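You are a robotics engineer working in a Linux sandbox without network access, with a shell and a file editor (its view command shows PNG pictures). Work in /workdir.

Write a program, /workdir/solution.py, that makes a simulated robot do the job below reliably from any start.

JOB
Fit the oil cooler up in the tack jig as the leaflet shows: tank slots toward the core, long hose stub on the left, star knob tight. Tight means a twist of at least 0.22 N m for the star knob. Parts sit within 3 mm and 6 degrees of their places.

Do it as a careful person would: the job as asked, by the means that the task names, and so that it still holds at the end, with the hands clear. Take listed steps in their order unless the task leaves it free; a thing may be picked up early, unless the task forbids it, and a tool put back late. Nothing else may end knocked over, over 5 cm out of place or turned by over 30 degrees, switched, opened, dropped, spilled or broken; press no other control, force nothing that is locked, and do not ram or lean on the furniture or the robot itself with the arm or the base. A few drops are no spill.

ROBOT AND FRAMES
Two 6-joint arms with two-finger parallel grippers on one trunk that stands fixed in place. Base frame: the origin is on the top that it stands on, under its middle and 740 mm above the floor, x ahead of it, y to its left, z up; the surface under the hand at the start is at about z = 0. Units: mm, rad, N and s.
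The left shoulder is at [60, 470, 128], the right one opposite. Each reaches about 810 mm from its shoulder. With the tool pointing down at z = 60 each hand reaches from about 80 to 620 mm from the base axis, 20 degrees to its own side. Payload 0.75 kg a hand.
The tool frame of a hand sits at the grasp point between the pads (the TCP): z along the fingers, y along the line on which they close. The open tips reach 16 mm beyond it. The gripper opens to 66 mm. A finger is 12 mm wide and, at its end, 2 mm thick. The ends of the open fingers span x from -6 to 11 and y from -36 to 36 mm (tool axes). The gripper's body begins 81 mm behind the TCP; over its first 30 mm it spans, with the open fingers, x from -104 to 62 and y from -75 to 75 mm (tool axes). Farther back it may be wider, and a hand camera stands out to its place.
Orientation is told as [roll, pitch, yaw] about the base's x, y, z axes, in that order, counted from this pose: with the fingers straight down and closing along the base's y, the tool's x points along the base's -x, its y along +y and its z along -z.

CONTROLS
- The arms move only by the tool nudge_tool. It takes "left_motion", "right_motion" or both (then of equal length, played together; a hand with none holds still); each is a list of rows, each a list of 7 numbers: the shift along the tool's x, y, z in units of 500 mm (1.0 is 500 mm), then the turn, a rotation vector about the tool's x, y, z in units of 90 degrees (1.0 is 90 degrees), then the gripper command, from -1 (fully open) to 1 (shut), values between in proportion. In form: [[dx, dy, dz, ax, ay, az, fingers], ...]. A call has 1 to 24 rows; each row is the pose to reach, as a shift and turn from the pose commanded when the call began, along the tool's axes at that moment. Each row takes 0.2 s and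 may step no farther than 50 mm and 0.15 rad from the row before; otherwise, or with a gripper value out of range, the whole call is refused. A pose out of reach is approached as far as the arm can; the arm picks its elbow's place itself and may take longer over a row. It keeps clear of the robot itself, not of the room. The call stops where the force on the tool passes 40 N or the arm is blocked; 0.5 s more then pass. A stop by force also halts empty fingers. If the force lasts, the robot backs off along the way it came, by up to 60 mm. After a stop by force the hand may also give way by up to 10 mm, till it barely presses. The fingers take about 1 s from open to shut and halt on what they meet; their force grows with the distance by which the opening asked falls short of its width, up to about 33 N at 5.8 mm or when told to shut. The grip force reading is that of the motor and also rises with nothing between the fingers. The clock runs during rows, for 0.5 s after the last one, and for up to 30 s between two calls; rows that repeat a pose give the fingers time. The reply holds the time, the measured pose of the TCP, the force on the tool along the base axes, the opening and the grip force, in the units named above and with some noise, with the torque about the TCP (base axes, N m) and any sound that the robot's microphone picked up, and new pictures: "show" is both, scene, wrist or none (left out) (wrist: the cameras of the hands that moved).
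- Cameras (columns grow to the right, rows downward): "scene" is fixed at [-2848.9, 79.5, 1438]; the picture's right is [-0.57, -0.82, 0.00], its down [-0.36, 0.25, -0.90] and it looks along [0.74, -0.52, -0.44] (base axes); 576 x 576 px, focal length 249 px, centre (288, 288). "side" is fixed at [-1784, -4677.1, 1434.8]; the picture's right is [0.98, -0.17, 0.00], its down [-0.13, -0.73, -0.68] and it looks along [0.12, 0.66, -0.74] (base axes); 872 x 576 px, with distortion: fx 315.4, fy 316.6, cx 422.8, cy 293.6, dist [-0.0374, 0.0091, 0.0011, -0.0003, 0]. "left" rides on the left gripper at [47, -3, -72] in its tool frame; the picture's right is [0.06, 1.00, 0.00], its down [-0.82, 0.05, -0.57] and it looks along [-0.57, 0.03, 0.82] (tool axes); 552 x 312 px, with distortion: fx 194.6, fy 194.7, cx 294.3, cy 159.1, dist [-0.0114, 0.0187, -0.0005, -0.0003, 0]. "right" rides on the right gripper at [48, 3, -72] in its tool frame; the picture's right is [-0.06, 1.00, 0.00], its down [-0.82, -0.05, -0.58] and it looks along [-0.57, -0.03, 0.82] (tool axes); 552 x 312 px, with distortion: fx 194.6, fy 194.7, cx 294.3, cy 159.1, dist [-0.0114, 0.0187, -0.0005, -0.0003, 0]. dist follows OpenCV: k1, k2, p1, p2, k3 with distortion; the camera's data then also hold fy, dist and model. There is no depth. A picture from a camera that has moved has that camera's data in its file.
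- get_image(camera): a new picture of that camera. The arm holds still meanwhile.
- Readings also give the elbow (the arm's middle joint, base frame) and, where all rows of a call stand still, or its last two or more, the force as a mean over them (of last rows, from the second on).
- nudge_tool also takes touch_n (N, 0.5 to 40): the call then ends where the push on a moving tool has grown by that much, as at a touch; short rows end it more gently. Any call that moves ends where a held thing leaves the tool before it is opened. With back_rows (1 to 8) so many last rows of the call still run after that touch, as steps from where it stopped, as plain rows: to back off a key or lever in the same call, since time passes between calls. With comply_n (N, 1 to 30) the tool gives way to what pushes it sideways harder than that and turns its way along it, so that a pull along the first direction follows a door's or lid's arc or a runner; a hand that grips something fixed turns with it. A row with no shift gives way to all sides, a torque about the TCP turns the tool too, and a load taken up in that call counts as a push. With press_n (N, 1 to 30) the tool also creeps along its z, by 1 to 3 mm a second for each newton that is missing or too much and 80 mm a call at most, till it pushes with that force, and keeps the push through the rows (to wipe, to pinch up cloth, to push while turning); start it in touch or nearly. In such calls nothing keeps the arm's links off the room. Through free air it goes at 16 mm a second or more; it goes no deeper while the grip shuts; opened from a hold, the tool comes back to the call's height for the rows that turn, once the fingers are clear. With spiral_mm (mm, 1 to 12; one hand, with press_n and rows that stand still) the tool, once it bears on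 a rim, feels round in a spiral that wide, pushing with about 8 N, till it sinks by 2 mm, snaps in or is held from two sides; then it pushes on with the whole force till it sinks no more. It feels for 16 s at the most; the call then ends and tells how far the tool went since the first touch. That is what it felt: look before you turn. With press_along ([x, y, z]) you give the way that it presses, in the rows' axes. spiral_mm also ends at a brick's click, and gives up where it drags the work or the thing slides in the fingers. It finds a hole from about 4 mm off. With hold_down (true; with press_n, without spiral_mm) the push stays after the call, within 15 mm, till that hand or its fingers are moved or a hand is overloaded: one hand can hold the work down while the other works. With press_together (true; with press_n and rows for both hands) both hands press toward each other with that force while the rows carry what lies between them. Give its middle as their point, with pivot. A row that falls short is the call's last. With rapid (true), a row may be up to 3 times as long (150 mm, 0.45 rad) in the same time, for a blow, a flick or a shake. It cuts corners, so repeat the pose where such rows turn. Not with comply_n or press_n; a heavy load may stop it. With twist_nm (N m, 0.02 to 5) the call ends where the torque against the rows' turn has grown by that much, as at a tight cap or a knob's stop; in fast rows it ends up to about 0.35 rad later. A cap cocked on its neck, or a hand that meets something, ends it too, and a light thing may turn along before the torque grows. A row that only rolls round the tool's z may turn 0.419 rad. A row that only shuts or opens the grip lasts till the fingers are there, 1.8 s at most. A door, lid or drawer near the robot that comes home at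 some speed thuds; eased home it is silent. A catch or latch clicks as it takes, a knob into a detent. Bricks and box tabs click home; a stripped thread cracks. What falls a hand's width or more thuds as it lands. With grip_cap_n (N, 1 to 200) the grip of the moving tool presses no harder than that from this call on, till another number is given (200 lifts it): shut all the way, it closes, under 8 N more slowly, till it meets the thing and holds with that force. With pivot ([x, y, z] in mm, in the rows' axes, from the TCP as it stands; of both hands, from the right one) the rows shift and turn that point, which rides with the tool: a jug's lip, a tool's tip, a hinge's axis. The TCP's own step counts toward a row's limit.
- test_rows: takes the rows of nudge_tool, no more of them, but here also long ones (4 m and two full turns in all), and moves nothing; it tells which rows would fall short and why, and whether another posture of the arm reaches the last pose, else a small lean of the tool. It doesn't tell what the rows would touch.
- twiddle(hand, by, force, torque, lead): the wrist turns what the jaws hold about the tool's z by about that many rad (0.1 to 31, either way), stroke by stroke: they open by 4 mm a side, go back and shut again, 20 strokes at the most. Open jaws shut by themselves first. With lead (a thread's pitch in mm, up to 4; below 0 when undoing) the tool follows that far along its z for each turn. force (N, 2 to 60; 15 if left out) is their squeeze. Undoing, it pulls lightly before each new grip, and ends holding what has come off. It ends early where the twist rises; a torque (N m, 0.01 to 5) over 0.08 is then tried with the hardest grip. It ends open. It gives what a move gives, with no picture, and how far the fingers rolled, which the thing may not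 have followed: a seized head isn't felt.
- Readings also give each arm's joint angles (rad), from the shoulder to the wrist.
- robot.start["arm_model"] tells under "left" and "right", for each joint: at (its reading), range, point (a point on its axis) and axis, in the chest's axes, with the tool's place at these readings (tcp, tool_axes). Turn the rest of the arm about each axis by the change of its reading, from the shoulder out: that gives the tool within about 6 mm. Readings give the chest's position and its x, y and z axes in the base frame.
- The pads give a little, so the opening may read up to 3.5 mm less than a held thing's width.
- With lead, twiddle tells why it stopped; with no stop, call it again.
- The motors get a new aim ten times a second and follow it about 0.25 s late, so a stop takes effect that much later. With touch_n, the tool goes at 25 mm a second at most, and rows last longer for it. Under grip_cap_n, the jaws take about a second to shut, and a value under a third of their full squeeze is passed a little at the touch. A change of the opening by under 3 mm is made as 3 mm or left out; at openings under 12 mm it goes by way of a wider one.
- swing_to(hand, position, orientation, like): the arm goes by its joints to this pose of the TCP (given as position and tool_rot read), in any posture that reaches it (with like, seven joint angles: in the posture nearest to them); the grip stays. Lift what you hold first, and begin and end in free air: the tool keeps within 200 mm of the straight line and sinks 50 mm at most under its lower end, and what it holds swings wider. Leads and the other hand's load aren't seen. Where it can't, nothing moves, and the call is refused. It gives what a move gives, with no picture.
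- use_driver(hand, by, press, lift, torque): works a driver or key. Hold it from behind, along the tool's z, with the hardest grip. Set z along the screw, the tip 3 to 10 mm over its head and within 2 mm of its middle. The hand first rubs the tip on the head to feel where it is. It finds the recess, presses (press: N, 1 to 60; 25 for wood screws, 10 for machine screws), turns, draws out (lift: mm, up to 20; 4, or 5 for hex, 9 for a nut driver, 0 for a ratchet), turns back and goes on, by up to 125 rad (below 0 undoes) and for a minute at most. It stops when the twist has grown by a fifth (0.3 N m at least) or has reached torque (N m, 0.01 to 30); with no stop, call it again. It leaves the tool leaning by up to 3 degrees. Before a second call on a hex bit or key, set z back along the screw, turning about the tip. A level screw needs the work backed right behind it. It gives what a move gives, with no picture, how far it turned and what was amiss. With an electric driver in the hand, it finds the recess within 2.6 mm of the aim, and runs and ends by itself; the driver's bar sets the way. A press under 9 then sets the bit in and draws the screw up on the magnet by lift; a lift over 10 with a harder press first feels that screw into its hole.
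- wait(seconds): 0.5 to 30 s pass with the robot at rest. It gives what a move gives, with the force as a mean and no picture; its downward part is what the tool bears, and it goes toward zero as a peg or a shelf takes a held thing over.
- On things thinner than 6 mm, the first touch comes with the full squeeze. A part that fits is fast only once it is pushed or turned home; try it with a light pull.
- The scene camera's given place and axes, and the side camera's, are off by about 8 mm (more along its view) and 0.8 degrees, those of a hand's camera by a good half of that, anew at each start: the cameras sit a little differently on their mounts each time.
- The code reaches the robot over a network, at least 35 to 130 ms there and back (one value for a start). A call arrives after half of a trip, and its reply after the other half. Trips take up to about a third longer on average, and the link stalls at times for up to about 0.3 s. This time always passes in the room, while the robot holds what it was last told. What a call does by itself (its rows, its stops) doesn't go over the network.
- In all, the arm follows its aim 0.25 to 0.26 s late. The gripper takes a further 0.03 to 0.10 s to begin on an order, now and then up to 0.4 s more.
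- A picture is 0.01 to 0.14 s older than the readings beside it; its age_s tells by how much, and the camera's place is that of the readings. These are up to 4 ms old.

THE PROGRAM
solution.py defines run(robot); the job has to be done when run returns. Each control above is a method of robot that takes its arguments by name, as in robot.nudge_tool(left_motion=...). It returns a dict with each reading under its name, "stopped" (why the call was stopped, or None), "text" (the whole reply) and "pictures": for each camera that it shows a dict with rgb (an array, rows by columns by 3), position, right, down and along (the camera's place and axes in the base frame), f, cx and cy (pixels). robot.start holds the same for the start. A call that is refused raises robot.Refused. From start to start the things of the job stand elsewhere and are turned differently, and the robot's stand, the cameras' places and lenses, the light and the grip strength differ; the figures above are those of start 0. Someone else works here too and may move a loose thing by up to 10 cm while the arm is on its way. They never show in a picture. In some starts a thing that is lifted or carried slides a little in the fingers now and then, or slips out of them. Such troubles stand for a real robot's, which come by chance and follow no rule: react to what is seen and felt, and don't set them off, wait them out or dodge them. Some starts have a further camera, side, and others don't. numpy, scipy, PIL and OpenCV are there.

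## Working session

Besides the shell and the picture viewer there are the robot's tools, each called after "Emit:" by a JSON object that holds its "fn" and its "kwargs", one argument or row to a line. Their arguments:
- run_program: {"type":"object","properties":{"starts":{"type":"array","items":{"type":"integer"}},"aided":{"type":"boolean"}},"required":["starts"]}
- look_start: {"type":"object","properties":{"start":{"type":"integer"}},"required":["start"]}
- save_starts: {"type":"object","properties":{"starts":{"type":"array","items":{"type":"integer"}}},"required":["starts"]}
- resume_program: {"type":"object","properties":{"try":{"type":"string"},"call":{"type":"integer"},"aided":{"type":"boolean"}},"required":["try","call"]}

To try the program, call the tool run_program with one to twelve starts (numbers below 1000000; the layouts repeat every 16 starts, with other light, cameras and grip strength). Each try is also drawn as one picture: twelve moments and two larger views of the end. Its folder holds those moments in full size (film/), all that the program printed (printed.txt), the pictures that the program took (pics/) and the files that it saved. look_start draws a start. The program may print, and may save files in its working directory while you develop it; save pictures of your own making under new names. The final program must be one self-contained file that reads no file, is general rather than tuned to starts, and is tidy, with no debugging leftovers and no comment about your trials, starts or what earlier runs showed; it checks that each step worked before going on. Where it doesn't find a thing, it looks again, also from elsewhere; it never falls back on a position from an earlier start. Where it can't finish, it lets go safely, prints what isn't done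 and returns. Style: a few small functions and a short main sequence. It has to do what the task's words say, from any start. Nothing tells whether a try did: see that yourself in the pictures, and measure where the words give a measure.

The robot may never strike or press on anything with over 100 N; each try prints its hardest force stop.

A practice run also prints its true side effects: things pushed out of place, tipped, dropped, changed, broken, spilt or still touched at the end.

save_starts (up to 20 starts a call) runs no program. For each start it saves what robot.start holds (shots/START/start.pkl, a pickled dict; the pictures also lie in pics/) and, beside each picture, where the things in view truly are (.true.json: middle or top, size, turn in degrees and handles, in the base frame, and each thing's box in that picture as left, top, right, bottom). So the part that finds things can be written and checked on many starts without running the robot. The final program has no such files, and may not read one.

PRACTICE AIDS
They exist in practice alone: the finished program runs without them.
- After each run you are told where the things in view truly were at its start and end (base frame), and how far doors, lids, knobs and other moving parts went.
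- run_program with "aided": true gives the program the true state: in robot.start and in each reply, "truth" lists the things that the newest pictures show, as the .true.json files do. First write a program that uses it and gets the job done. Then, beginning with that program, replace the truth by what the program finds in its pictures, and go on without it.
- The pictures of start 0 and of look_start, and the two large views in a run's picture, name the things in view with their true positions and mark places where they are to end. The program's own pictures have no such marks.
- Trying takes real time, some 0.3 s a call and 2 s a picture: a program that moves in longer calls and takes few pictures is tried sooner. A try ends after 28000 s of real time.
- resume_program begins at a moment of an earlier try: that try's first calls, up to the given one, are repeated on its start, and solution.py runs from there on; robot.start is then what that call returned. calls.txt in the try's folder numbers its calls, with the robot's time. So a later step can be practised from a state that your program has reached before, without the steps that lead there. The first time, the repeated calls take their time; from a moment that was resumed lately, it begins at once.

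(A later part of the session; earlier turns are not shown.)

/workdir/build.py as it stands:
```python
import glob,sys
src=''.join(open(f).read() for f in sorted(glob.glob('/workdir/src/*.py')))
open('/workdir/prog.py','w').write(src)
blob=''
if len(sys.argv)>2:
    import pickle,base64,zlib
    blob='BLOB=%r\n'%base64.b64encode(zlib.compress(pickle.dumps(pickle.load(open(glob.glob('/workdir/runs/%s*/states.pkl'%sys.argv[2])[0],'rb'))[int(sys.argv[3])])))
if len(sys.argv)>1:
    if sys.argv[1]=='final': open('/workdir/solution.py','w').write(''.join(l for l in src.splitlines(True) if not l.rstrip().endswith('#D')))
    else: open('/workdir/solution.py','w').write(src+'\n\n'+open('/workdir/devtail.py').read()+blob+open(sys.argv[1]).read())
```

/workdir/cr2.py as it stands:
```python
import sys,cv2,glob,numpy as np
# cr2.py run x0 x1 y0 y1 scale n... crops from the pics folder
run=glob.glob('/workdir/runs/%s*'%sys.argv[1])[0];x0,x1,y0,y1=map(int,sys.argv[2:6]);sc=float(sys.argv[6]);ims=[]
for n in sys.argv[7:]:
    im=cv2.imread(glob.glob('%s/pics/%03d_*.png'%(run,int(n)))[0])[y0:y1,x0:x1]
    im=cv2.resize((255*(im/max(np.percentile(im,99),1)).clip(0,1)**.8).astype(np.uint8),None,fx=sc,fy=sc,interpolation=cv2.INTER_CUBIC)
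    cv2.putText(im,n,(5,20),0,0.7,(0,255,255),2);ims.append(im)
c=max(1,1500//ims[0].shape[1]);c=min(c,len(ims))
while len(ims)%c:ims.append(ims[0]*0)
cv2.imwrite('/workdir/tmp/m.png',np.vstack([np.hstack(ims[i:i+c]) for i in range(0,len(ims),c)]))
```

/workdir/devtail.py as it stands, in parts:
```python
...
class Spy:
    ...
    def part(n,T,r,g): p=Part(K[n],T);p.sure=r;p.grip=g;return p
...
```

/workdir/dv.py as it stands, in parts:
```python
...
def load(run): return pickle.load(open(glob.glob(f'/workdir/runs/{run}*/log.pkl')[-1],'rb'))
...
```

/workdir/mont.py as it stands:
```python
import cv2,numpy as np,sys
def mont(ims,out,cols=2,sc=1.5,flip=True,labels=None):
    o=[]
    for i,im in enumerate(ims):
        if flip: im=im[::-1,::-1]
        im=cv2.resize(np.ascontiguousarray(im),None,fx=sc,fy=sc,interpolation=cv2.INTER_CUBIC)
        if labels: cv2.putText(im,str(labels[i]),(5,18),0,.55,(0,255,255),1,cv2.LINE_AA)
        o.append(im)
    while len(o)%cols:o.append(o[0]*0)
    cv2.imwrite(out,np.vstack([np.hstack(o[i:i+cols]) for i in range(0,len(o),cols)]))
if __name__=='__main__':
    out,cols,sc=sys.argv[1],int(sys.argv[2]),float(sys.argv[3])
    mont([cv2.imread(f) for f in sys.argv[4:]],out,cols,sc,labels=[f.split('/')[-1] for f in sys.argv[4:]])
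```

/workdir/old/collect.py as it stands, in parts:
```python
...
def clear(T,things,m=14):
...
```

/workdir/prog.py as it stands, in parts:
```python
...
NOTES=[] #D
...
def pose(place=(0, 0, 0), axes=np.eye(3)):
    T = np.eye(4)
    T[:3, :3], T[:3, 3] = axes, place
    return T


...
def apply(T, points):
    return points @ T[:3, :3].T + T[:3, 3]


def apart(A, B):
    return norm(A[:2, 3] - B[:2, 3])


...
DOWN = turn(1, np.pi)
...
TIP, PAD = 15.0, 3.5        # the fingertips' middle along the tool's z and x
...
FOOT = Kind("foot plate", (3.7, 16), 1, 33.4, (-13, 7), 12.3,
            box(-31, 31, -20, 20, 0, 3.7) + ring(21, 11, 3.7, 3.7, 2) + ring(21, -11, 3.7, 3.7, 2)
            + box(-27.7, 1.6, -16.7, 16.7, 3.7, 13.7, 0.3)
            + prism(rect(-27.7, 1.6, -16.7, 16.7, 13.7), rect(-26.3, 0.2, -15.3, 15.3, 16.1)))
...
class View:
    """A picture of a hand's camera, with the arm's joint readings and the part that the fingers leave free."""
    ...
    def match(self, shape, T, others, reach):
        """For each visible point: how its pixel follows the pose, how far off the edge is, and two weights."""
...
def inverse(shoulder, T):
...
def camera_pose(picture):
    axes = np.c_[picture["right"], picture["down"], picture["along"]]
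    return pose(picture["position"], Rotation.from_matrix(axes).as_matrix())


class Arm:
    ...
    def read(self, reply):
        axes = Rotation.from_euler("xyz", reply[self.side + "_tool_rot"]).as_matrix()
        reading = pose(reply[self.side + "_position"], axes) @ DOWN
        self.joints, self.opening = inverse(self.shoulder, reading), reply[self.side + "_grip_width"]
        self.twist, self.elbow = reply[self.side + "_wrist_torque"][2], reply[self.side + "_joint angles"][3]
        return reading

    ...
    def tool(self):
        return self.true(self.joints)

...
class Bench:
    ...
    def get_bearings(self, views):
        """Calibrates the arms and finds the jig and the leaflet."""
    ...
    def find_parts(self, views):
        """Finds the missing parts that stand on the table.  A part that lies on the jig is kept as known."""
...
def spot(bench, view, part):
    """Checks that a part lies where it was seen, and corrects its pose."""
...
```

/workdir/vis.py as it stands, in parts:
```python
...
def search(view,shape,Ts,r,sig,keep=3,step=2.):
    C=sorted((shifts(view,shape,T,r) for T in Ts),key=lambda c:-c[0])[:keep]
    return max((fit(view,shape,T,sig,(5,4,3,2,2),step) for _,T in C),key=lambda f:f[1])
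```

Emit:
{"fn": "run_program", "kwargs": {
  "starts": [114,122,121],
  "aided": true
}}

```text
start 114: the program ran to its end; ended at 998 s after 500 calls; force stops 0; side effects: none; picture: runs/044_start114/film.png
truly, at the start (base frame, mm): small core middle [504.0, 287.0, 43.0], turned 127.0 degrees; hold-down strap middle [405.0, -242.0, 5.0], turned -85.0 degrees; foot plate middle [387.0, 134.0, 8.0], turned -7.0 degrees; slotted tank middle [394.0, 276.0, 38.0], turned 161.0 degrees; tank lid middle [260.0, 339.0, 6.0], turned -72.0 degrees; foot plate middle [402.0, 21.0, 8.0], turned 72.0 degrees; slotted tank middle [240.0, -194.0, 38.0], turned 46.0 degrees; tank lid middle [503.0, 83.0, 6.0], turned -17.0 degrees; long hose stub middle [379.0, 428.0, 22.0], turned 69.0 degrees; star knob middle [381.0, -333.0, 14.0], turned -165.0 degrees; tack jig middle [271.0, 50.0, 61.0], turned -90.0 degrees; leaflet middle [687.0, 155.0, 133.0], turned -89.0 degrees
truly, at the end (base frame, mm): small core middle [248.0, 50.0, 55.0], turned 90.0 degrees; hold-down strap middle [280.0, 50.0, 103.0], turned -90.0 degrees; foot plate middle [248.0, -62.0, 20.0], turned -90.0 degrees; tank lid middle [249.0, 148.0, 92.0], turned -90.0 degrees; slotted tank middle [248.0, -49.0, 54.0], turned -90.0 degrees; tank lid middle [248.0, -48.0, 92.0], turned -90.0 degrees; long hose stub middle [249.0, 148.0, 112.0], turned -19.0 degrees; short threaded boss middle [249.0, -48.0, 102.0], turned 101.0 degrees; star knob middle [290.0, 50.0, 122.0], turned -118.0 degrees; wide fin middle [247.0, -495.0, 5.0], turned -90.0 degrees; wide fin middle [332.0, -495.0, 5.0], turned -90.0 degrees; narrow fin middle [407.0, -495.0, 5.0], turned -90.0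 degrees; long bar middle [460.0, -495.0, 5.0], turned -90.0 degrees; long bar middle [505.0, -495.0, 5.0], turned -90.0 degrees; brazing fixture middle [260.0, -730.0, 47.0], turned -90.0 degrees
Trouble: the foot plate is not where it was seen.
The oil cooler is fitted up and the star knob is tight.
t 997.7 calls 501 cpu 172

start 122: the program ran to its end; ended at 1123 s after 549 calls; force stops 0; side effects: none; picture: runs/044_start122/film.png
truly, at the start (base frame, mm): small core middle [458.0, 251.0, 43.0], turned 17.0 degrees; hold-down strap middle [460.0, -49.0, 5.0], turned 126.0 degrees; foot plate middle [348.0, 97.0, 8.0], turned -163.0 degrees; slotted tank middle [215.0, 430.0, 38.0], turned -22.0 degrees; tank lid middle [337.0, 316.0, 6.0], turned -94.0 degrees; foot plate middle [381.0, -200.0, 8.0], turned 43.0 degrees; slotted tank middle [363.0, -71.0, 38.0], turned 92.0 degrees; tank lid middle [358.0, 24.0, 6.0], turned 47.0 degrees; short threaded boss middle [289.0, -256.0, 12.0], turned 42.0 degrees; star knob middle [256.0, -171.0, 14.0], turned -88.0 degrees; tack jig middle [221.0, 100.0, 61.0], turned -90.0 degrees; leaflet middle [687.0, 106.0, 133.0], turned -88.0 degrees; wide fin middle [282.0, -445.0, 5.0], turned -90.0 degrees
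truly, at the end (base frame, mm): small core middle [198.0, 100.0, 55.0], turned -90.0 degrees; hold-down strap middle [231.0, 100.0, 103.0], turned -90.0 degrees; slotted tank middle [199.0, 199.0, 54.0], turned 90.0 degrees; tank lid middle [199.0, 199.0, 92.0], turned -90.0 degrees; foot plate middle [198.0, -12.0, 20.0], turned -90.0 degrees; slotted tank middle [198.0, 1.0, 54.0], turned -90.0 degrees; tank lid middle [198.0, 2.0, 92.0], turned 90.0 degrees; long hose stub middle [199.0, 200.0, 112.0], turned -53.0 degrees; short threaded boss middle [198.0, 2.0, 102.0], turned 100.0 degrees; star knob middle [240.0, 100.0, 122.0], turned 44.0 degrees; wide fin middle [282.0, -445.0, 5.0], turned -90.0 degrees; wide fin middle [197.0, -445.0, 5.0], turned -90.0 degrees; narrow fin middle [357.0, -445.0, 5.0], turned -90.0 degrees; long bar middle [410.0, -445.0, 5.0], turned -90.0 degrees; short bar middle [305.0, -635.0, 5.0], turned 0.0 degrees; long bar middle [455.0, -445.0, 5.0], turned -90.0 degrees
Trouble: the tank has left the hand.
Trouble: the lid is not where it was seen.
The oil cooler is fitted up and the star knob is tight.
t 1123.3 calls 550 cpu 198

start 121: the program ran to its end; ended at 909 s after 469 calls; force stops 0; side effects: none; picture: runs/044_start121/film.png
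truly, at the start (base frame, mm): small core middle [511.0, 368.0, 43.0], turned 76.0 degrees; hold-down strap middle [327.0, -168.0, 5.0], turned -68.0 degrees; foot plate middle [367.0, 208.0, 8.0], turned 16.0 degrees; slotted tank middle [340.0, 425.0, 38.0], turned -22.0 degrees; tank lid middle [363.0, 21.0, 6.0], turned -52.0 degrees; foot plate middle [482.0, -29.0, 8.0], turned -59.0 degrees; slotted tank middle [361.0, -80.0, 38.0], turned -153.0 degrees; tank lid middle [161.0, -309.0, 6.0], turned 11.0 degrees; long hose stub middle [207.0, 477.0, 22.0], turned -153.0 degrees; short threaded boss middle [275.0, -93.0, 12.0], turned 94.0 degrees; star knob middle [290.0, -280.0, 14.0], turned 149.0 degrees; tack jig middle [221.0, 100.0, 61.0], turned -90.0 degrees; leaflet middle [675.0, 78.0, 133.0], turned -89.0 degrees
truly, at the end (base frame, mm): small core middle [199.0, 100.0, 55.0], turned -90.0 degrees; hold-down strap middle [231.0, 101.0, 103.0], turned -91.0 degrees; foot plate middle [199.0, 212.0, 20.0], turned 90.0 degrees; slotted tank middle [199.0, 199.0, 54.0], turned 90.0 degrees; tank lid middle [199.0, 199.0, 92.0], turned -90.0 degrees; foot plate middle [198.0, -11.0, 20.0], turned -90.0 degrees; slotted tank middle [198.0, 2.0, 54.0], turned -90.0 degrees; tank lid middle [197.0, 1.0, 92.0], turned 90.0 degrees; long hose stub middle [200.0, 199.0, 112.0], turned 119.0 degrees; short threaded boss middle [197.0, 1.0, 102.0], turned 93.0 degrees; star knob middle [240.0, 100.0, 122.0], turned -40.0 degrees; wide fin middle [197.0, -445.0, 5.0], turned -90.0 degrees; wide fin middle [282.0, -445.0, 5.0], turned -90.0 degrees; narrow fin middle [357.0, -445.0, 5.0], turned -90.0 degrees; long bar middle [410.0, -445.0, 5.0], turned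 -90.0 degrees; short bar middle [305.0, -635.0, 5.0], turned 0.0 degrees
Trouble: the lid is not where it was seen.
The oil cooler is fitted up and the star knob is tight.
t 908.8 calls 470 cpu 140
```

```bash
cd /workdir && sed -n 50,76p runs/043_start114/calls.txt | tr '\n' ';'; python3 cr2.py 043_start114 130 460 20 250 1.1 73 79 81 83 134 137 141 146 148 ; cp tmp/m.png tmp/m1.png; ls runs/043_start114/pics | grep png | sed -n 72,125p | tr '\n' ' '; python3 cr2.py 043_start121 130 460 20 250 1.1 62 66 71 75 77
```

```text
50 99.9 s get_image;51 102.4 s nudge_tool;52 102.6 s get_image;53 105.3 s nudge_tool;54 105.4 s get_image;55 107.6 s nudge_tool;56 109.5 s nudge_tool;57 109.5 s get_image;58 110.7 s nudge_tool;59 112.5 s nudge_tool;60 114.2 s nudge_tool;61 114.3 s get_image;62 118.7 s nudge_tool;63 124.4 s nudge_tool;64 125.9 s nudge_tool;65 126.0 s get_image;66 128.4 s nudge_tool;67 128.5 s get_image;68 131.0 s nudge_tool;69 131.1 s get_image;70 133.2 s nudge_tool;71 135.0 s nudge_tool;72 135.9 s swing_to;73 141.0 s nudge_tool;74 141.8 s swing_to;75 143.9 s nudge_tool;76 144.0 s get_image;198_right.png 202_left.png 205_left.png 208_left.png 212_left.png 214_left.png 227_left.png 229_left.png 231_left.png 233_left.png 235_left.png 237_left.png 239_left.png 241_left.png 244_left.png 246_right.png 248_right.png 250_right.png 252_right.png 254_right.png 256_right.png 258_right.png 260_right.png 262_right.png 266_left.png 269_left.png 272_left.png 277_right.png 279_right.png 281_right.png 287_left.png 290_left.png 292_left.png 294_left.png 296_left.png 298_left.png 300_left.png 302_left.png 304_left.png 306_right.png 308_right.png 310_right.png 312_right.png 314_right.png 317_right.png 319_right.png 321_right.png 323_right.png 327_left.png 330_left.png 333_left.png 338_right.png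 340_right.png 347_right.png 
```

View /workdir/tmp/m1.png

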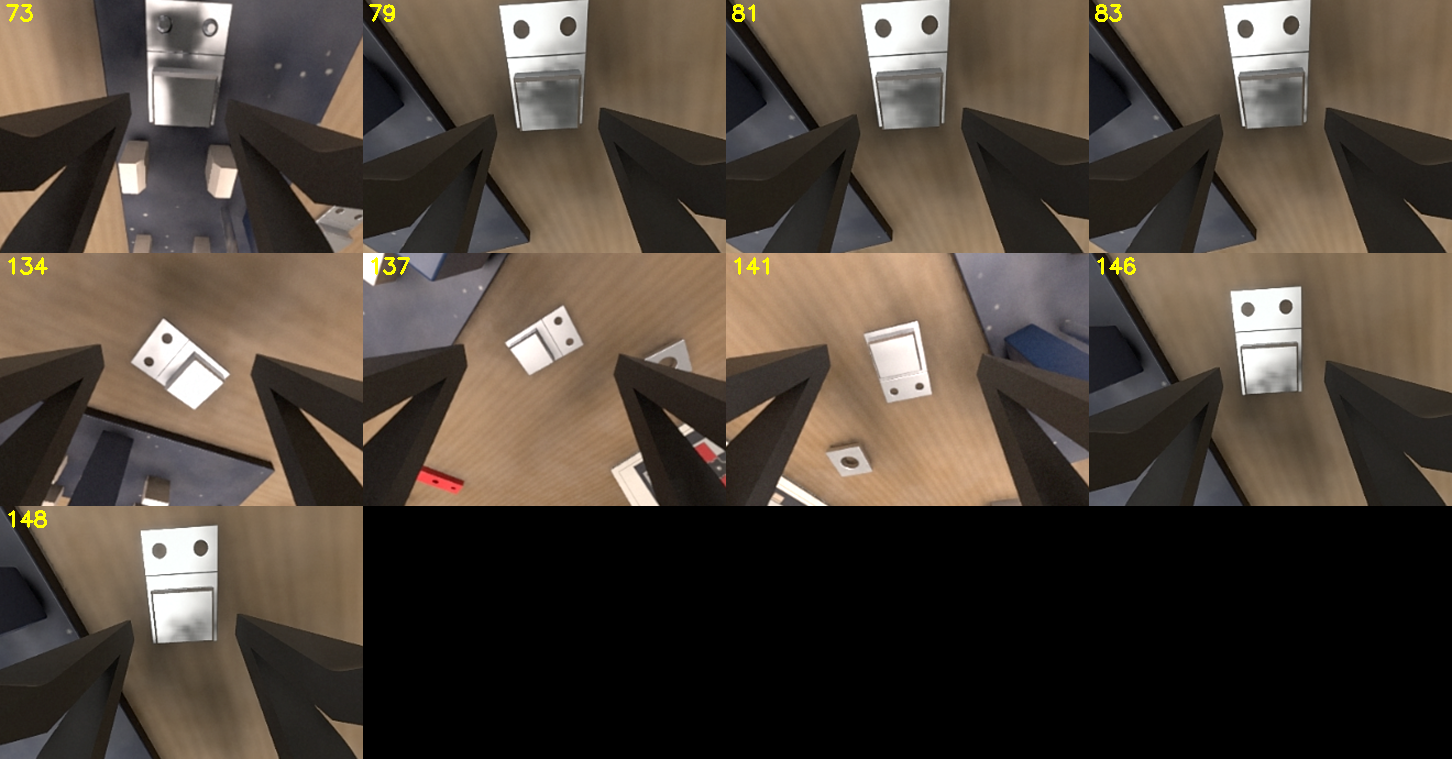

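View /workdir/tmp/m.png

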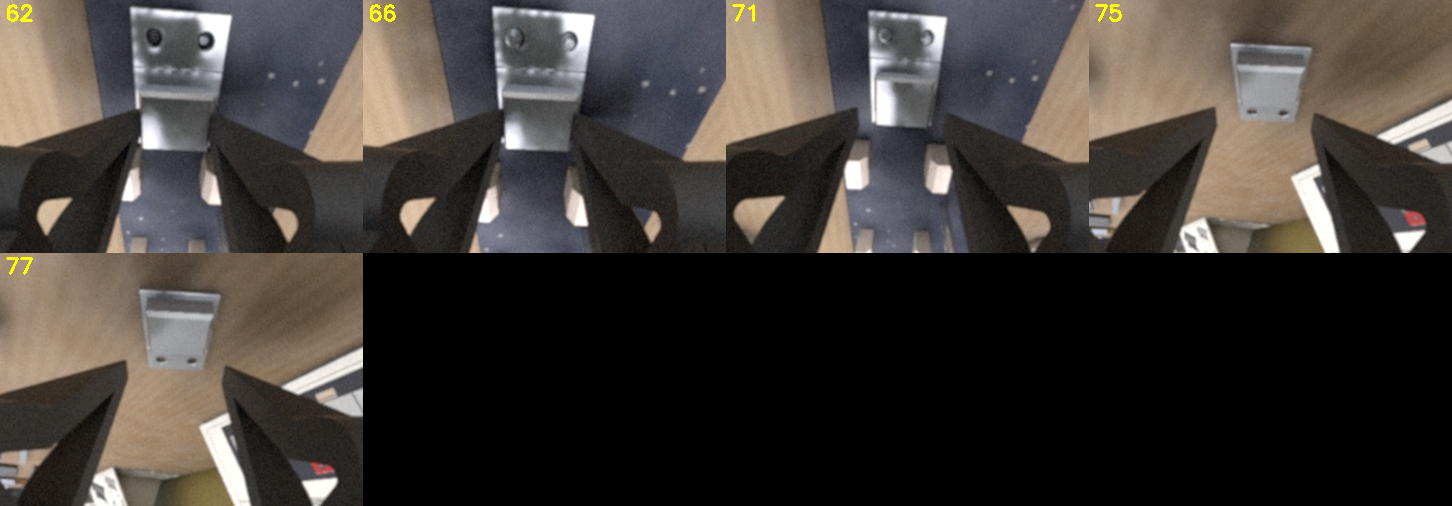

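```bash
cd /workdir && export OMP_NUM_THREADS=1 OPENBLAS_NUM_THREADS=1 && cat runs/043_start114/pics/079_right.json; echo; cat > pr.py <<'E'
# replay from the pics folder of a final run
from dv import *
import prog,os,re
prog.true_pose=lambda T:''
def picture(f):
    p=json.load(open(f[:-4]+'.json'));p['rgb']=cv2.imread(f)[...,::-1].copy();return p
class Pics:
    def __init__(s,run):
        s.dir=glob.glob('/workdir/runs/%s'%run)[0];s.files={int(os.path.basename(f)[:3]):f for f in sorted(glob.glob(s.dir+'/pics/*_[lr]*.png'))}
        st=int(re.search(r'start(\d+)',run)[1]);f='/workdir/shots/%d/start.pkl'%st
        s.start=pickle.load(open(f,'rb'));s.Refused=Exception;s.b=Bench(s)
    def view(s,n,opening=66.):
        f=s.files[n];arm=s.b.arms['right' in f];p=picture(f);arm.joints=inverse(arm.shoulder,camera_pose(p)@inv(arm.given_mount));arm.opening=opening;return View(arm,p)
    def bearings(s):
        s.survey=[s.view(n) for n in sorted(s.files)[1:19]];s.b.get_bearings(s.survey);s.b.find_parts(s.survey)
E
ls shots
```

```text
{"position": [419.7, 42.0, 121.9], "right": [0.9317, -0.3593, -0.0523], "down": [-0.2601, -0.7608, 0.5946], "along": [-0.2534, -0.5404, -0.8023], "f": 194.6, "cx": 294.3, "cy": 159.1, "fy": 194.7, "dist": [-0.0114, 0.0187, -0.0005, -0.0003, 0], "model": "radial", "age_s": 0.052}
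0
1
10
11
12
13
14
15
2
3
4
5
6
7
8
9
```

Emit:
{"fn": "save_starts", "kwargs": {
  "starts": [114,121,122]
}}

```text
shots/114: start.pkl, pics/000_scene.true.json, pics/000_right.true.json, pics/000_left.true.json, pics/000_side.true.json
shots/121: start.pkl, pics/000_scene.true.json, pics/000_right.true.json, pics/000_left.true.json, pics/000_side.true.json
shots/122: start.pkl, pics/000_scene.true.json, pics/000_right.true.json, pics/000_left.true.json, pics/000_side.true.json
```

```bash
cd /workdir && export OMP_NUM_THREADS=1 OPENBLAS_NUM_THREADS=1 && python3 build.py && cat > t31.py <<'E'
from pr import *
def go(run,groups):
    r=Pics(run);r.bearings();b=r.b;print(*[n for n in NOTES if isinstance(n,str) and n.startswith(('cal','mount','found foot'))],sep='\n')
    for g in groups:
        NOTES.clear();v=r.view(g[0],47.4);part=copy(min((p for p in b.loose if p.kind is FOOT),key=lambda p:apart(p.pose,v.arm.tool)))
        for n in g:
            v=r.view(n,47.4)
            try: spot(b,v,part)
            except Trouble as e: print(e)
            print(n,[x for x in NOTES if isinstance(x,str)][-1],'tool',v.arm.tool[:3,3],v.arm.tool[:3,2],'tip rel',apply(inv(part.pose)@v.arm.tool,np.array([[PAD,0,TIP]]))[0],'q',v.joints)
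go('043_start114',[(79,81,83),(146,148),(212,214),(277,279,281),(338,340)])
go('043_start121',[(75,77)])
E
python3 t31.py; grep -A12 "PLAN foot" runs/044_start114/notes.txt | grep -v held | cut -c1-200 | head -50
```

```text
mount left 0.92 [ 0.8   8.15  1.31 -0.    0.   -0.  ]
mount right 0.94 [-0.42  1.82 -0.65  0.   -0.    0.  ]
cal [248.78  50.01] 0.67 [1.1 0.3 1.6 0.4 1.1 1.  0.7 1.6 1.  1.2 1.  2.1] [array([ 23., -10.,  14., -35.,   3.,  -6.]), array([ 25.,  11.,  -6., -42., -36.,  17.])] [-0.21  0.01  0.02  0.45  2.34  0.35] [-0.16  0.13 -0.03  2.    1.13 -0.13]
cal [249.26  49.8 ] 0.70 [1.1 0.4 1.6 0.4 0.8 1.1 1.2 0.8 0.8 0.6 1.  0.7 1.7 0.8 0.7 0.3 0.5 0.7] [array([ 23.,  -9.,  12., -33.,   3.,  -8.]), array([ 25.,   9.,  -3., -42., -38.,  15.])] [ 0.05  0.1   0.06  2.35 -0.25  0.08] [ 0.04  0.14  0.    2.23 -0.98 -0.25]
found foot plate 0 0.60 [388. 136.] 
found foot plate 0 0.59 [404.  22.] 
79 spot foot plate right q 0.74 73 moved [-1.7 -0.5 -0.7  0.2 -0.   0. ] at [404.04  20.87  -0.7 ]  tool [398.42   5.42  46.6 ] [-0.01 -0.01 -1.  ] tip rel [-13.     0.94  32.28] q [0.93 0.99 0.54 0.04 1.64 2.81]
81 spot foot plate right q 0.74 73 moved [-0.3 -0.1 -0.3  0.2 -0.  -0.1] at [404.07  20.54  -1.05]  tool [398.89   4.62  47.5 ] [-0.01 -0.   -1.  ] tip rel [-13.28   0.47  33.54] q [0.92 0.99 0.55 0.05 1.64 2.81]
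83 spot foot plate right q 0.75 73 moved [-0.1  0.1 -0.2  0.2 -0.   0.1] at [403.93  20.44  -1.27]  tool [398.98   4.74  49.08] [-0. -0. -1.] tip rel [-12.94   0.41  35.36] q [0.92 0.98 0.56 0.05 1.63 2.81]
146 spot foot plate right q 0.63 91 moved [-1.9 -0.5 -0.6  0.2 -0.2  0. ] at [403.97  20.63  -0.58]  tool [401.11   5.75  57.14] [ 0.07  0.21 -0.98] tip rel [-8.26 -1.62 43.87] q [0.9  0.74 1.   0.12 1.22 2.76]
148 spot foot plate right q 0.64 91 moved [-0.1 -0.1 -0.5  0.2 -0.1 -0.1] at [404.07  20.53  -1.12]  tool [398.7    1.34  48.81] [ 0.06  0.2  -0.98] tip rel [-13.18  -0.26  36.06] q [0.9  0.74 1.04 0.13 1.2  2.75]
212 spot foot plate left q 0.77 197 moved [ 0.7  1.   1.2  0.  -0.1  0. ] at [403.31  23.56   1.18]  tool [398.63   7.91  47.81] [ 0. -0. -1.] tip rel [-12.83  -0.2   31.63] q [-0.96  0.91  0.72  0.03  1.5   0.94]
214 spot foot plate left q 0.78 196 moved [ 0.3 -0.1 -0.2 -0.1 -0.  -0.1] at [403.54  23.81   1.  ]  tool [398.89   7.79  52.66] [-0.  0. -1.] tip rel [-13.1   -0.34  36.69] q [-0.96  0.92  0.69  0.03  1.53  0.95]
277 spot foot plate right q 0.73 71 moved [-1.9 -0.2 -1.2  0.1 -0.   0.4] at [403.66  20.8   -1.17]  tool [398.11   5.03  56.11] [-0.01 -0.   -1.  ] tip rel [-13.25   0.85  42.27] q [0.93 0.99 0.52 0.04 1.67 2.8 ]
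279 spot foot plate right q 0.75 65 moved [-0.5 -0.3 -0.3  0.1 -0.   0. ] at [403.79  20.24  -1.51]  tool [400.36   6.06  45.34] [-0. -0. -1.] tip rel [-11.06  -0.7   31.86] q [0.92 1.   0.54 0.04 1.64 2.8 ]
281 spot foot plate right q 0.75 64 moved [ 0.2  0.1  0.   0.1 -0.   0. ] at [403.78  20.43  -1.47]  tool [398.79   3.52  49.34] [-0.01  0.   -1.  ] tip rel [-14.1    0.1   35.83] q [0.92 0.97 0.58 0.05 1.63 2.8 ]
338 spot foot plate right q 0.73 91 moved [-2.4 -0.2 -1.2  0.1 -0.1  0.7] at [403.52  20.24  -1.23]  tool [398.62   6.7   53.92] [ 0.06  0.21 -0.98] tip rel [-7.58  0.88 41.29] q [0.9  0.75 1.01 0.12 1.21 2.75]
340 spot foot plate right q 0.66 97 moved [ 0.2  0.2 -0.3  0.  -0.2 -0.5] at [403.43  20.49  -1.49]  tool [399.41   1.99  50.77] [ 0.06  0.2  -0.98] tip rel [-12.13  -1.44  38.39] q [0.9  0.74 1.02 0.12 1.22 2.75]
mount left 0.82 [  1.99   3.99 -10.01  -0.     0.    -0.  ]
mount right 0.89 [-3.16 -1.45  4.37  0.01 -0.01 -0.  ]
cal [195.04 102.51] 0.09 [1.5 0.3 1.2 0.7 1.  1.4 2.  0.8 1.3 1.  0.8 0.7] [array([-12.,  12.,  -0.,  58.,  -3.,  -9.]), array([ 10.,  11.,  -7.,  -8., -16.,  39.])] [-0.14  0.13 -0.    1.6   1.72  0.29] [ 0.29  0.33 -0.03  5.26 -2.98  0.06]
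cal [195.88 102.31] 0.04 [1.7 0.5 1.1 0.7 0.5 0.8 1.1 1.5 1.1 0.4 0.4 0.6 0.5 0.6 0.8 0.5] [array([-16.,  12.,  -2.,  62.,  -4., -13.]), array([  9.,  10.,  -6.,  -8., -17.,  39.])] [ 0.12  0.33 -0.01  4.08 -0.95  0.14] [ 0.26  0.35 -0.03  5.56 -2.77  0.04]
found foot plate 0 0.57 [366. 210.] 
found foot plate 0 0.49 [480. -26.] 
75 spot foot plate left q 0.39 213 moved [-2.2  0.6 -0.3  0.1  0.3  1.2] at [479.4  -24.75  -0.33]  tool [469.97 -12.03  48.23] [ 0.23 -0.4  -0.89] tip rel [-12.08  -1.4   33.6 ] q [-0.82  0.76  1.06 -0.19  0.85  0.27]
77 spot foot plate left q 0.40 215 moved [-0.4  0.2  0.1  0.1  0.3  0.1] at [479.34 -24.35  -0.2 ]  tool [471.46 -11.87  51.54] [ 0.24 -0.4  -0.88] tip rel [-11.15  -0.04  36.75] q [-0.82  0.75  1.06 -0.18  0.84  0.26]
#40 PLAN foot plate left 22.55 tilt 0 [248.16 161.96  12.  ]
#42   route (12, np.int64(110), False)
#43 spot foot plate left q 0.06 185 moved [-4.5 14.6  1.  -0.  -0.   7.3] at [384.76 151.13   1.03] ('foot plate', [381.0, 196.0, 8.0], -41.0)
#43 TROUBLE the foot plate is not where it was seen
#83 follow [np.float64(0.5503417401296905), np.float64(0.5503435812538195)] [ 0.2  0.1 -0.  -0.  -0.  -0.1]
#83 found short boss 0 0.79 [  76. -108.] ('short threaded boss', [74.0, -106.0, 12.0], -50.0)
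#83 found strap 0 0.78 [ 410. -240.] ('hold-down strap', [405.0, -242.0, 5.0], -85.0)
#83 found tank 0 0.76 [392. 278.] ('slotted tank', [394.0, 276.0, 38.0], 161.0)
#83 found lid 0 0.73 [260. 340.] ('tank lid', [260.0, 339.0, 6.0], -72.0)
#83 found lid 0 0.73 [504.  86.] ('tank lid', [503.0, 83.0, 6.0], -17.0)
#83 found tank 0 0.73 [ 246. -194.] ('slotted tank', [240.0, -194.0, 38.0], 46.0)
#83 found long hose stub 0 0.70 [378. 430.] ('long hose stub', [379.0, 428.0, 22.0], 69.0)
#83 found core 0 0.67 [504. 290.] ('small core', [504.0, 287.0, 43.0], 127.0)
--
#101 PLAN foot plate left 33.11 tilt 0 [248.55 162.06  12.  ]
#103   route (12, np.int64(110), False)
#104 spot foot plate left q 0.75 204 moved [ 0.  -0.2  0.8  0.  -0.   0. ] at [404.11  24.09   0.85] ('foot plate', [402.0, 21.0, 8.0], 72.0)
#104   err [ 0.2 -0.8  2.6  0.2  0.3 -0.3] trim [  1. -18. -11.  -1.   6.   4.]
#106 spot foot plate left q 0.79 207 moved [-0.  -0.  -0.1  0.  -0.  -0.1] at [404.11  24.08   0.76] ('foot plate', [402.0, 21.0, 8.0], 72.0)
#106   err [ 0.8 -2.2  1.4  0.4  0.3  0.1] trim [  1. -17. -18.  -1.   4.   1.]
#108 spot foot plate left q 0.75 193 moved [ 0.1  0.1 -0.3  0.  -0.   0.1] at [404.07  24.19   0.49] ('foot plate', [402.0, 21.0, 8.0], 72.0)
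#108   err [-0.7  1.3 -0.6 -0.3 -0.2  0.3] trim [  1. -17. -16.  -1.   7.  -1.]
#110   down err [ 0.9  1.1  1.7  0.2  0.4 -0. ]
#112   width 32.00 33.40 [ 0.7  1.5 -0.4  0.2  0.4 -0.1]
#113   route (12, np.int64(170), False)
--
#123 PLAN foot plate left 53.45 tilt 0 [156.2 -71.   -0. ]
#125   route (12, np.int64(110), False)
#126 spot foot plate left q 0.76 171 moved [-0.4  0.7  0.9  0.   0.   0.1] at [380.95 199.81   0.93] ('foot plate', [381.0, 196.0, 8.0], -41.0)
#126   err [ 0.3 -0.9  0.   0.   0.2  0. ] trim [ -0. -15.  -8.   1.   4.  -2.]
#128   down err [-1.6  0.5  0.1  0.  -0.4 -0.1]
#130   width 28.00 33.40 [-1.6  1.2  0.1 -0.1 -0.4 -0.1]
#132   route (12, np.int64(170), False)
#138 PLAN foot plate right 14.58 tilt 0 [251.1  -61.92  12.  ]
#141   route (12, np.int64(110), False)
#142 spot foot plate right q 0.72 207 moved [ 2.  -1.1  0.2  0.  -0.1 -0.3] at [154.9  -74.8    0.18] ('foot plate', [152.0, -73.0, 8.0], -90.0)
#142   err [-2.5  0.8 -0.   0.2 -0.4 -0.3] trim [ -4. -15. -11.   2.   5.  -6.]
#144 spot foot plate right q 0.69 207 moved [-0.  -0.  -0.1  0.1 -0.   0.1] at [154.88 -74.76   0.08] ('foot plate', [152.0, -73.0, 8.0], -90.0)
#144   err [-0.  -1.1 -1.3  0.1 -0.3 -0.1] trim [ -3. -13. -11.   2.   7.  -1.]
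#146   down err [-0.6 -0.2  0.6 -0.3 -0.1  0.3]
#148   width 32.00 33.40 [ 0.7 -0.2  0.4 -0.4  0.3  0.3]
#149   route (12, np.int64(125), False)
#152 align foot plate [ 0.2 -1.5 -0.1 -0.1 -0.  -0. ] trim [ -4. -13. -15.   1.   9.  -7.]
```

```bash
cd /workdir && export OMP_NUM_THREADS=1 OPENBLAS_NUM_THREADS=1 && cat > t32.py <<'E'
from dv import *
import re,os
out=[]
for d in sorted(glob.glob('runs/0[234]*')):
    if int(d[5:8])<23 or not os.path.exists(d+'/log.pkl'): continue
    N=open(d+'/notes.txt').read().split('\n');L=None
    for i,l in enumerate(N):
        m=re.match(r'#(\d+)   down err \[(.*)\]',l)
        if not m or ' err [' not in N[i-1] or 'spot' not in N[i-2]: continue
        L=L or pickle.load(open(d+'/log.pkl','rb'))
        n=int(m[1]);h=int(N[i-1].split()[0][1:]);name=re.match(r'#\d+ spot (.*) (left|right)',N[i-2]);side=name[2];sh=np.array([60,470*(1 if side=='left' else -1),128.])
        def P(k):
            o=L[k][2];return pose(o[side+'_position'],Rotation.from_euler('xyz',o[side+'_tool_rot']).as_matrix())@DOWN
        hov=np.array(re.search(r'err \[(.*?)\]',N[i-1])[1].split(),float);bot=np.array(m[2].split(),float)
        w=re.match(r'#(\d+)   width (\S+) (\S+) \[(.*)\]',N[i+1])
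        out.append(dict(run=d[5:],n=n,name=name[1],side=side,hov=hov,bot=bot,P=[P(k) for k in [h-1,*range(h+1,n+1)]],sh=sh,w=w and (float(w[2]),float(w[3]),np.array(w[4].split(),float)),rows=[np.array(L[k][1][side+'_motion']) for k in range(h+1,n+1)]))
pickle.dump(out,open('tmp/down.pkl','wb'));print(len(out))
E
time python3 t32.py
```

```text
702
real	0m16.153s
user	0m7.668s
sys	0m7.068s
```

```bash
cd /workdir && ls && wc -l src/*.py && cat build.py && diff -r src old/src_043 && echo same
```

```text
__pycache__
ba.py
build.py
cr2.py
crop.py
devtail.py
dv.py
est.py
fd.py
h1.py
h2.py
hd.py
kin.py
mont.py
mv.py
old
pics
pr.py
prog.py
pv.py
runs
shapes.py
shots
show.py
slips.py
sm.py
solution.py
src
start0
sub.py
t1.py
t10.py
t11.py
t12.py
t13.py
t14.py
t15.py
t16.py
t17.py
t18.py
t19.py
t2.py
t20.py
t21.py
t22.py
t23.py
t24.py
t25.py
t26.py
t27.py
t28.py
t29.py
t29b.py
t29c.py
t29d.py
t3.py
t30.py
t31.py
t32.py
t4.py
t5.py
t6.py
t7.py
t8.py
t9.py
tmp
tr.py
vis.py
x_a.py
x_all.py
x_body.py
x_drop.py
x_fall.py
x_job.py
x_k.py
x_r.py
x_shove.py
x_spiral.py
x_survey.py
x_sw.py
  285 src/a_geometry.py
  209 src/b_vision.py
  202 src/c_arm.py
  232 src/d_bench.py
  114 src/e_plan.py
  298 src/f_actions.py
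  117 src/g_main.py
 1457 total
import glob,sys
src=''.join(open(f).read() for f in sorted(glob.glob('/workdir/src/*.py')))
open('/workdir/prog.py','w').write(src)
blob=''
if len(sys.argv)>2:
    import pickle,base64,zlib
    blob='BLOB=%r\n'%base64.b64encode(zlib.compress(pickle.dumps(pickle.load(open(glob.glob('/workdir/runs/%s*/states.pkl'%sys.argv[2])[0],'rb'))[int(sys.argv[3])])))
if len(sys.argv)>1:
    if sys.argv[1]=='final': open('/workdir/solution.py','w').write(''.join(l for l in src.splitlines(True) if not l.rstrip().endswith('#D')))
    else: open('/workdir/solution.py','w').write(src+'\n\n'+open('/workdir/devtail.py').read()+blob+open(sys.argv[1]).read())
same
```

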